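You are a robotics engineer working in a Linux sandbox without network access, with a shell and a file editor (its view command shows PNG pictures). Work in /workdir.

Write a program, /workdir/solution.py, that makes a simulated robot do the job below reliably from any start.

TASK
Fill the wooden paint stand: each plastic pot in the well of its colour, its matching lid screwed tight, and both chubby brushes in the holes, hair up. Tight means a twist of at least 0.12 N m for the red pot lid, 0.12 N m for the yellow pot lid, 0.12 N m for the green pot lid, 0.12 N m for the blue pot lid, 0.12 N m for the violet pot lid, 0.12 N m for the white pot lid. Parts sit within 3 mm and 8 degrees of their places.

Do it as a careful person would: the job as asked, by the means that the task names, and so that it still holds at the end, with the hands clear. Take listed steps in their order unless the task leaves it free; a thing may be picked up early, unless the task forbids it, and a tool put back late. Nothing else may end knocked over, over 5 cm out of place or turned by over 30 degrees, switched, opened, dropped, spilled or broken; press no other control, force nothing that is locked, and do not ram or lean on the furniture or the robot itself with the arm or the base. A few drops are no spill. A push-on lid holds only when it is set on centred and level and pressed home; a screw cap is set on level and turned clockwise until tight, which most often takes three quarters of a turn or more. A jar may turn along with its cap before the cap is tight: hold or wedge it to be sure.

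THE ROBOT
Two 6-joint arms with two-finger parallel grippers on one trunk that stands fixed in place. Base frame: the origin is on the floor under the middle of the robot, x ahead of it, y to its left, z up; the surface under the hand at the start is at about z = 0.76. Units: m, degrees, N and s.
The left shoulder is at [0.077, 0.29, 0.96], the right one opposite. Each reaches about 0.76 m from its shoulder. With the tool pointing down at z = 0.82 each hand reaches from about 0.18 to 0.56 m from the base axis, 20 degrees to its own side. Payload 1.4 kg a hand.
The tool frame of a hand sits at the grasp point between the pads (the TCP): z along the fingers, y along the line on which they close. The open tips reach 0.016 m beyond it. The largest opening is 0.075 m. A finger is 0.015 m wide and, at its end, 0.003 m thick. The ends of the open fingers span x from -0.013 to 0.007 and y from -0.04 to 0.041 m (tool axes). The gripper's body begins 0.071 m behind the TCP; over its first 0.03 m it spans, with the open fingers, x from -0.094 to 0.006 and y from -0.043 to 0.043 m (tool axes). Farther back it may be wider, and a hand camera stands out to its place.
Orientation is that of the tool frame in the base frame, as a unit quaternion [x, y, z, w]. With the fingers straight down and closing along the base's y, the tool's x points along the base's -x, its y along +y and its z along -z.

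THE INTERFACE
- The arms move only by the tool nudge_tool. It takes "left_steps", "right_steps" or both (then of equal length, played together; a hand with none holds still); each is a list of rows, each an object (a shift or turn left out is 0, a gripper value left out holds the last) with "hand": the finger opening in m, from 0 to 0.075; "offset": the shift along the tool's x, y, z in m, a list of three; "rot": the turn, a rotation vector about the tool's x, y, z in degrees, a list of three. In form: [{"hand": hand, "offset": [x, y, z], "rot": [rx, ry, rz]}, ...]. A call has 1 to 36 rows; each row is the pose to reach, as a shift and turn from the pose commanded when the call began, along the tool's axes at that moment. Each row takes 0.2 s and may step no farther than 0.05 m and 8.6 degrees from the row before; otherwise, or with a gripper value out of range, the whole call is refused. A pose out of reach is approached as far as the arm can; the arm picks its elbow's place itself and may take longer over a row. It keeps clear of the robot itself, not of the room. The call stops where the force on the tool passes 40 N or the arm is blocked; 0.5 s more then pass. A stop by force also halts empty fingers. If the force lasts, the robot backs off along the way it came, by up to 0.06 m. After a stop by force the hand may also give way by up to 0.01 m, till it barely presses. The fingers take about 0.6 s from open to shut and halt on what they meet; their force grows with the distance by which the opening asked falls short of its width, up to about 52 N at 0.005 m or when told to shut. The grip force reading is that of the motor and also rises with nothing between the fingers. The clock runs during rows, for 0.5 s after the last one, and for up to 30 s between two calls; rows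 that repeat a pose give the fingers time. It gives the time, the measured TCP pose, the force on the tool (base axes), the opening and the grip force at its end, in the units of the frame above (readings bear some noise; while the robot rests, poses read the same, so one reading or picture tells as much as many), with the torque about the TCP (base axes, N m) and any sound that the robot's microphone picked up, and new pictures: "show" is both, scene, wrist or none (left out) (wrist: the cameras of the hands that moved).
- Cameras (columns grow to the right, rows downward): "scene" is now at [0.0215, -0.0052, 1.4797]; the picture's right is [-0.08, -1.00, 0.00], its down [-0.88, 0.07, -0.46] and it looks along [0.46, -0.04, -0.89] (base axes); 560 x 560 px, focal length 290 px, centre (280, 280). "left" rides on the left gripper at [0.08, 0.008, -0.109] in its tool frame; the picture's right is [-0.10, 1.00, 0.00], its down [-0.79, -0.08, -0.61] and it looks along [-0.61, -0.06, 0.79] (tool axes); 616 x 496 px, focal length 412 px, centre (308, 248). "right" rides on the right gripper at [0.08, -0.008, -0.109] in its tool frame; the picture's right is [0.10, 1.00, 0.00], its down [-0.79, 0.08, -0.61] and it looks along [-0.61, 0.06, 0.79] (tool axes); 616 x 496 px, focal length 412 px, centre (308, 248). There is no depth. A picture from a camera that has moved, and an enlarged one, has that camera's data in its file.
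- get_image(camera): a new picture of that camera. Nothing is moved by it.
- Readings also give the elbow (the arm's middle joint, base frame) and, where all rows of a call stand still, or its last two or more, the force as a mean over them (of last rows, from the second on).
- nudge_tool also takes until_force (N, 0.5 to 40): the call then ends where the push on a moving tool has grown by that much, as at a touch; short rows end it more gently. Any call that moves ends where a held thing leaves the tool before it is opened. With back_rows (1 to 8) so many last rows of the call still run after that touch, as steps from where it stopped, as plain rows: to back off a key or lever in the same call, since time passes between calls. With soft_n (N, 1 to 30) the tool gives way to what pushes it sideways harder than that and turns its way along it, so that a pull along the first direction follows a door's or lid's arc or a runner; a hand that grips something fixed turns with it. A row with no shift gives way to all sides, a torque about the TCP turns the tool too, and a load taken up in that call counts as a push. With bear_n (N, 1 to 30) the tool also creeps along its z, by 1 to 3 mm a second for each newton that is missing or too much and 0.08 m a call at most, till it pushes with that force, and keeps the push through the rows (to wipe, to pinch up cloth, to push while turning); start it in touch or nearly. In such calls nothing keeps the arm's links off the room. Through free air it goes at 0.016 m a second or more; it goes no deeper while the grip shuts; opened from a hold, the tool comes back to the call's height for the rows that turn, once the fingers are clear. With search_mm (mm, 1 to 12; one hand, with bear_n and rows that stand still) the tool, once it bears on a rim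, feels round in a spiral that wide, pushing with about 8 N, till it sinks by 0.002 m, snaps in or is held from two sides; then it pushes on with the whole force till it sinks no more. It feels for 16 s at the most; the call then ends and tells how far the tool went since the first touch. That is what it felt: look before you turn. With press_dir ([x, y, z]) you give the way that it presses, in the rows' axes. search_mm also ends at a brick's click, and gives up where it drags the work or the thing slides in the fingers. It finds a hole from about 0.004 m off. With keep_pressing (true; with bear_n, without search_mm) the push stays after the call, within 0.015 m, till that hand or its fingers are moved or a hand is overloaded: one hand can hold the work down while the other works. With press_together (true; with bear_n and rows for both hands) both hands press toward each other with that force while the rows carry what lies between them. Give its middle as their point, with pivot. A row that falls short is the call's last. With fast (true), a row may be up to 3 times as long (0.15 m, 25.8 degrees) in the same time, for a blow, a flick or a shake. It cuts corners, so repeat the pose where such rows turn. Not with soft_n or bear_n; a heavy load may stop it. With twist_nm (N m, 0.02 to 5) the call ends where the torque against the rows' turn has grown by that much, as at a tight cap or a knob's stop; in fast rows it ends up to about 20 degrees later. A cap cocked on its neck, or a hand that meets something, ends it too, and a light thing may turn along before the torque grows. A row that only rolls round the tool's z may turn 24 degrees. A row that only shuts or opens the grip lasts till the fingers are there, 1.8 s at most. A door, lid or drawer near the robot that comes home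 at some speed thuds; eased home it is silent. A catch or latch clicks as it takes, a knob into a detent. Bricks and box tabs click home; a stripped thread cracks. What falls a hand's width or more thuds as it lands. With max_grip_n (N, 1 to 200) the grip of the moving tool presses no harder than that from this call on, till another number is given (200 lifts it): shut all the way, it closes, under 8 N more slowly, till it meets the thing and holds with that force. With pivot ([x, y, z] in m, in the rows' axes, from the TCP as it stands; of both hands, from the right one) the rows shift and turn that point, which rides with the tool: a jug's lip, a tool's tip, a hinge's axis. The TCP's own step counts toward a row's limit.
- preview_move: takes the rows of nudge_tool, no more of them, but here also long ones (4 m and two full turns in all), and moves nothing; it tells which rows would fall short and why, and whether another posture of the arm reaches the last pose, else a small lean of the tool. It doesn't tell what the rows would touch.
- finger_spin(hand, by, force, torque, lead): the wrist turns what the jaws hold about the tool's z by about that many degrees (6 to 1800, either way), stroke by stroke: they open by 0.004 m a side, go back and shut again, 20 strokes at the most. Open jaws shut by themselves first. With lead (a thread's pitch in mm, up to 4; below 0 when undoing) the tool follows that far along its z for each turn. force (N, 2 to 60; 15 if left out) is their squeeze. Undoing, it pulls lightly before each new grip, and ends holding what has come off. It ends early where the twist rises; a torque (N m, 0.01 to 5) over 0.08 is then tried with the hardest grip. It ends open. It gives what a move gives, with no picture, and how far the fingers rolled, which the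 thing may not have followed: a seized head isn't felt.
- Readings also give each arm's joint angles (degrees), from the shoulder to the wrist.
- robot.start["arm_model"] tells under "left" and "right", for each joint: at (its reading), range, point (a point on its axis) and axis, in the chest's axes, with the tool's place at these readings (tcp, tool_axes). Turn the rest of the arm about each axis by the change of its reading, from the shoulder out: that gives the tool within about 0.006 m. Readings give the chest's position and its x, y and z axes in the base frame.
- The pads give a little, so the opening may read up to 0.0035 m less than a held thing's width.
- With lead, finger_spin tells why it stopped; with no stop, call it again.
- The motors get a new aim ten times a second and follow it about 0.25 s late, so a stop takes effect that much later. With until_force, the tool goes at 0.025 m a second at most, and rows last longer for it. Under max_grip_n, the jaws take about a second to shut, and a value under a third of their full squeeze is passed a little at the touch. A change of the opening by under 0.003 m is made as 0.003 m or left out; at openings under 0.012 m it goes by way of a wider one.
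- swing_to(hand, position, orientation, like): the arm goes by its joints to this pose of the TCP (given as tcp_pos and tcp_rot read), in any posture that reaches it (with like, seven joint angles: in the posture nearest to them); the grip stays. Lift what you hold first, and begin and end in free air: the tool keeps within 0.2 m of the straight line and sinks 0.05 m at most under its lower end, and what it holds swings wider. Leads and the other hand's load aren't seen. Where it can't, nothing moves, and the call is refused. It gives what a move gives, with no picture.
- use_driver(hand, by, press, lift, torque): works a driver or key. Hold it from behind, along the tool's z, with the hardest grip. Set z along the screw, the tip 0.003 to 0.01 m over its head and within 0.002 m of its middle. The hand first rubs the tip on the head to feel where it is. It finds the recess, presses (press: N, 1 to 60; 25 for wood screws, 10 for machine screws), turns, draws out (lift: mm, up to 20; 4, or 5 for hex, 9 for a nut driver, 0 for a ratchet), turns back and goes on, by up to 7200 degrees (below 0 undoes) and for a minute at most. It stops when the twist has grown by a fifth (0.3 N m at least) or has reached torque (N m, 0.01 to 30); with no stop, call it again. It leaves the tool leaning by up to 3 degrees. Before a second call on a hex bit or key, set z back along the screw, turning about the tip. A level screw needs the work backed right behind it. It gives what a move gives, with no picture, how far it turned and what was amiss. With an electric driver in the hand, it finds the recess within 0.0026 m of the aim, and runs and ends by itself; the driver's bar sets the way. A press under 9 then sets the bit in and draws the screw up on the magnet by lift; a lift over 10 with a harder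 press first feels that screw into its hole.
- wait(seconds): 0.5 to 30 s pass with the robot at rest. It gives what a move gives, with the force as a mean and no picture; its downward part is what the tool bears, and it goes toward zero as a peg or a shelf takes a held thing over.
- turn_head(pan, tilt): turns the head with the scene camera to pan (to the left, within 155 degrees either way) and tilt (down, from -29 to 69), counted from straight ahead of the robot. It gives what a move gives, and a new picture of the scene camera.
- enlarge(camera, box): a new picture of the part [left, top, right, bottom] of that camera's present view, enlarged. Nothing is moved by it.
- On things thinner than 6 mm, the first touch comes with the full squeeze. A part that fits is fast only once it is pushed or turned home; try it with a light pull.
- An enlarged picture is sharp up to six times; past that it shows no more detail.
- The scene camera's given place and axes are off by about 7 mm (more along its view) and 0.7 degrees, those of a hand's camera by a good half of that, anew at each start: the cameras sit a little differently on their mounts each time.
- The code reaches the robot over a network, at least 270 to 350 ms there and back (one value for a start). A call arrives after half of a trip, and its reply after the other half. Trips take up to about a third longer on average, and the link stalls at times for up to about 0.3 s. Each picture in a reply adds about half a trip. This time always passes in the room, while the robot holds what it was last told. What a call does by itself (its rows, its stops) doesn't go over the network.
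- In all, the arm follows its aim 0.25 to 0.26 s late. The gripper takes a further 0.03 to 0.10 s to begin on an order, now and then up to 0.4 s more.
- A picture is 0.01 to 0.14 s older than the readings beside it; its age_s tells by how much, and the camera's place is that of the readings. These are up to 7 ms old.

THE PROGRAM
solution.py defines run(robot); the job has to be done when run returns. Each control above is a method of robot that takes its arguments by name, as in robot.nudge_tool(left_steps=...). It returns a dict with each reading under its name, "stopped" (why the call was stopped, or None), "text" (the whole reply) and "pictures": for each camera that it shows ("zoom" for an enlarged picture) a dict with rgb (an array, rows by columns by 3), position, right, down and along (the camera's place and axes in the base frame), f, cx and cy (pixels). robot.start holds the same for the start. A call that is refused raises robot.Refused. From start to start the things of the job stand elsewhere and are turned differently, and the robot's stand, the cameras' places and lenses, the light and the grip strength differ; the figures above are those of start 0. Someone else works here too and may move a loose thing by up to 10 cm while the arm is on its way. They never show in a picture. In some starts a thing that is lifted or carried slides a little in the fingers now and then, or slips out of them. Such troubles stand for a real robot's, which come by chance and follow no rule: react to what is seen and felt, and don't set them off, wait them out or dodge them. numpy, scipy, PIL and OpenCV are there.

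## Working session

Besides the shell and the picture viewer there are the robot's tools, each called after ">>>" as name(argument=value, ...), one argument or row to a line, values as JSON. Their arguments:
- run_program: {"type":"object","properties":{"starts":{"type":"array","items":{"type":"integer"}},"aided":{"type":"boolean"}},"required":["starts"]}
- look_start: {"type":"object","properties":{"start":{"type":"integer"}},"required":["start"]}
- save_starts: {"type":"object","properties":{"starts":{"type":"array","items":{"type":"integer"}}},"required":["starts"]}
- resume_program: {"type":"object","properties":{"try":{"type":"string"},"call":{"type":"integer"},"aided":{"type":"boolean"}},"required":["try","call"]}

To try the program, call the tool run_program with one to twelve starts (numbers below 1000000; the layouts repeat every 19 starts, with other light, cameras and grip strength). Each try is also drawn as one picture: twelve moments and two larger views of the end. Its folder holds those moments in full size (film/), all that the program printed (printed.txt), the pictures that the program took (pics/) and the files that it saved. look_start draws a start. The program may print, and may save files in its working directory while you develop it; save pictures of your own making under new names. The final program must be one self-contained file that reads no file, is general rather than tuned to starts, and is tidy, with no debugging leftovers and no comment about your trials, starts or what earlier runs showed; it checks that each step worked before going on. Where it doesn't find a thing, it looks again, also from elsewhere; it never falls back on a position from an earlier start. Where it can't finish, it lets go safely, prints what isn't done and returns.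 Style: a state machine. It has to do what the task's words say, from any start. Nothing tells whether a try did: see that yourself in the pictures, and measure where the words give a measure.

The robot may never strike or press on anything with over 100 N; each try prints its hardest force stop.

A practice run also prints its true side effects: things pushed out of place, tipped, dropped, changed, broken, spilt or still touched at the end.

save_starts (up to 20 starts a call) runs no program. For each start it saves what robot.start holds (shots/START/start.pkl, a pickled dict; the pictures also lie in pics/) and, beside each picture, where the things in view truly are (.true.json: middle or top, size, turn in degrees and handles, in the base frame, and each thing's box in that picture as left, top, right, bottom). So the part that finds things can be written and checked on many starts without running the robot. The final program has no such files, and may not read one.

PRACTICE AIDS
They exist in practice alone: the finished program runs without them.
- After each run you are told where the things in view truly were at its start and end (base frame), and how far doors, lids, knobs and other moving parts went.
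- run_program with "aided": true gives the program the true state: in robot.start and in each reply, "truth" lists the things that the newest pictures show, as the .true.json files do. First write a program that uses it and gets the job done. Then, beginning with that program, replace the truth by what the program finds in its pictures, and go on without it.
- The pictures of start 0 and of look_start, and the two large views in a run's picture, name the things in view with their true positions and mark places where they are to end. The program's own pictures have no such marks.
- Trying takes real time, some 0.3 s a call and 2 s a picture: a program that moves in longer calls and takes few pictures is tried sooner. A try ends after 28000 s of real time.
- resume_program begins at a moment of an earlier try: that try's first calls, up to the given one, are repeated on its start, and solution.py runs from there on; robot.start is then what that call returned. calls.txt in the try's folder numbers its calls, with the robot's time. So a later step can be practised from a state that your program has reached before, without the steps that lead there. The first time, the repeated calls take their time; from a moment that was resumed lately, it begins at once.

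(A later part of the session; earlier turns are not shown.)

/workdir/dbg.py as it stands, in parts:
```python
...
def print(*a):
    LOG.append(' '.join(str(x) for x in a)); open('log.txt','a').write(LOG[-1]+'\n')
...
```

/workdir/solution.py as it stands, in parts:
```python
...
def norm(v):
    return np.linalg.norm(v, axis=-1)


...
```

View /workdir/v/a.png

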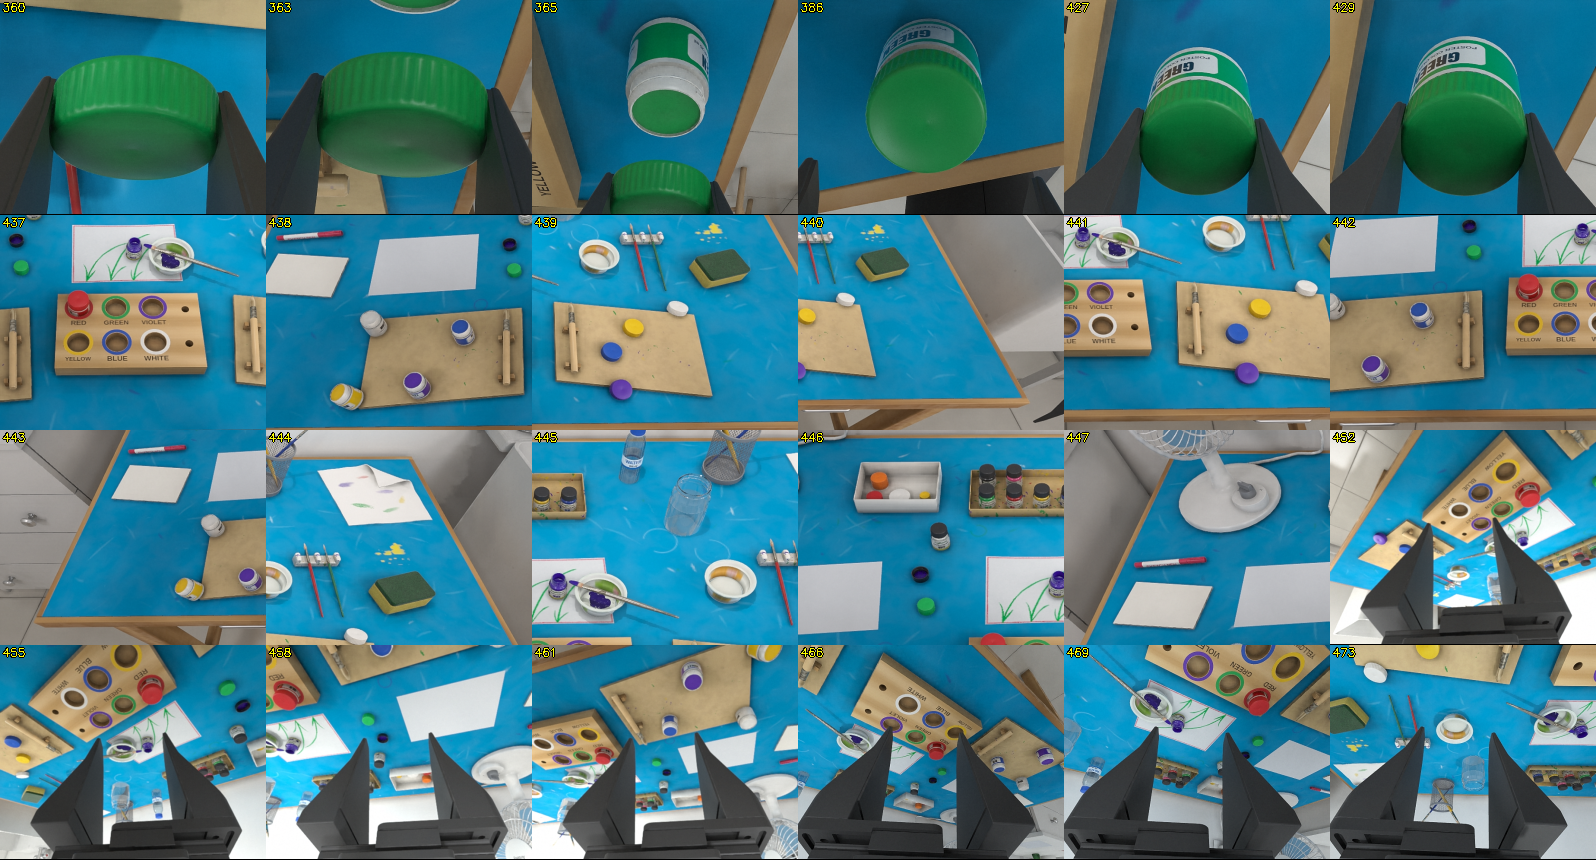

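```bash
cd /workdir && cmp solution.py runs/066_start2034/solution.py && echo "solution.py is the tested file"; grep -n "#" solution.py | grep -v "^[0-9]*:# ----" | head -20; grep -n "print(" solution.py; grep -n -i "trial\|debug\|start [0-9]\|pickle\|truth\|open(" solution.py; python3 - <<'EOF'
import numpy as np
W=[(.045,.087),(-.026,.087),(.045,.022),(-.026,.022),(.045,-.043),(-.026,-.043),(.04,-.1),(-.03,-.1)]
E={2024:((.465,0),[(.51,.088),(.439,.086),(.511,.022),(.439,.021),(.51,-.042),(.439,-.042),(.506,-.1),(.435,-.1)]),
2025:((.365,.05),[(.41,.136),(.339,.138),(.41,.072),(.339,.072),(.41,.007),(.339,.007),(.405,-.049),(.335,-.049)]),
2026:((.465,.05),[(.51,.136),(.44,.137),(.51,.072),(.439,.073),(.511,.007),(.439,.007),(.505,-.05),(.435,-.05)]),
2027:((.465,-.1),[(.51,-.012),(.44,-.013),(.51,-.077),(.44,-.078),(.51,-.142),(.439,-.143),(.505,-.2),(.435,-.2)]),
2028:((.415,-.05),[(.461,.038),(.389,.037),(.461,-.028),(.39,-.028),(.46,-.092),(.389,-.094),(.455,-.15),(.385,-.149)]),
2029:((.415,-.05),[(.461,.036),(.389,.038),(.459,-.028),(.389,-.029),(.46,-.092),(.388,-.093),(.455,-.151),(.385,-.15)]),
2030:((.465,.1),[(.51,.187),(.439,.187),(.51,.121),(.44,.122),(.511,.057),(.44,.057),(.506,0),(.435,0)]),
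2031:((.415,0),[(.46,.087),(.39,.086),(.459,.022),(.39,.021),(.46,-.042),(.389,-.044),(.456,-.1),(.385,-.1)]),
2032:((.515,-.05),[(.56,.037),(.49,.036),(.56,-.029),(.489,-.027),(.559,-.093),(.489,-.093),(.556,-.15),(.485,-.151)]),
2033:((.415,-.05),[(.461,.037),(.388,.037),(.46,-.027),(.39,-.028),(.46,-.093),(.389,-.092),(.455,-.15),(.385,-.15)]),
2034:((.465,-.1),[(.511,-.013),(.439,-.014),(.51,-.079),(.439,-.079),(.51,-.144),(.439,-.143),(.505,-.2),(.435,-.201)])}
for k,(s,p) in E.items(): print(k,'worst %.1f mm'%(1e3*np.linalg.norm(np.array(p)-s-np.array(W),axis=1).max()))
EOF
```

```text
solution.py is the tested file
236:# Radius and ends along the axis, which points to the mouth, the lid's top or the hair. A jar is a pot with its lid.
346:# Middle lines of the upper arm, the cranked forearm and the wrist with its motor, each in its link's frame.
1336:    # ------------------------------------------------------------ looking
1548:    # ------------------------------------------------------------ getting a thing into the right grip
1782:    # ------------------------------------------------------------ states: each gives the next one
1501:                print(f'trouble: the {thing} has left its place')
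2072:                print('trouble:', trouble)
2077:            print('not done:', task)
2024 worst 1.0 mm
2025 worst 1.0 mm
2026 worst 1.0 mm
2027 worst 1.0 mm
2028 worst 1.4 mm
2029 worst 1.4 mm
2030 worst 1.0 mm
2031 worst 1.4 mm
2032 worst 1.4 mm
2033 worst 1.0 mm
2034 worst 1.0 mm
```

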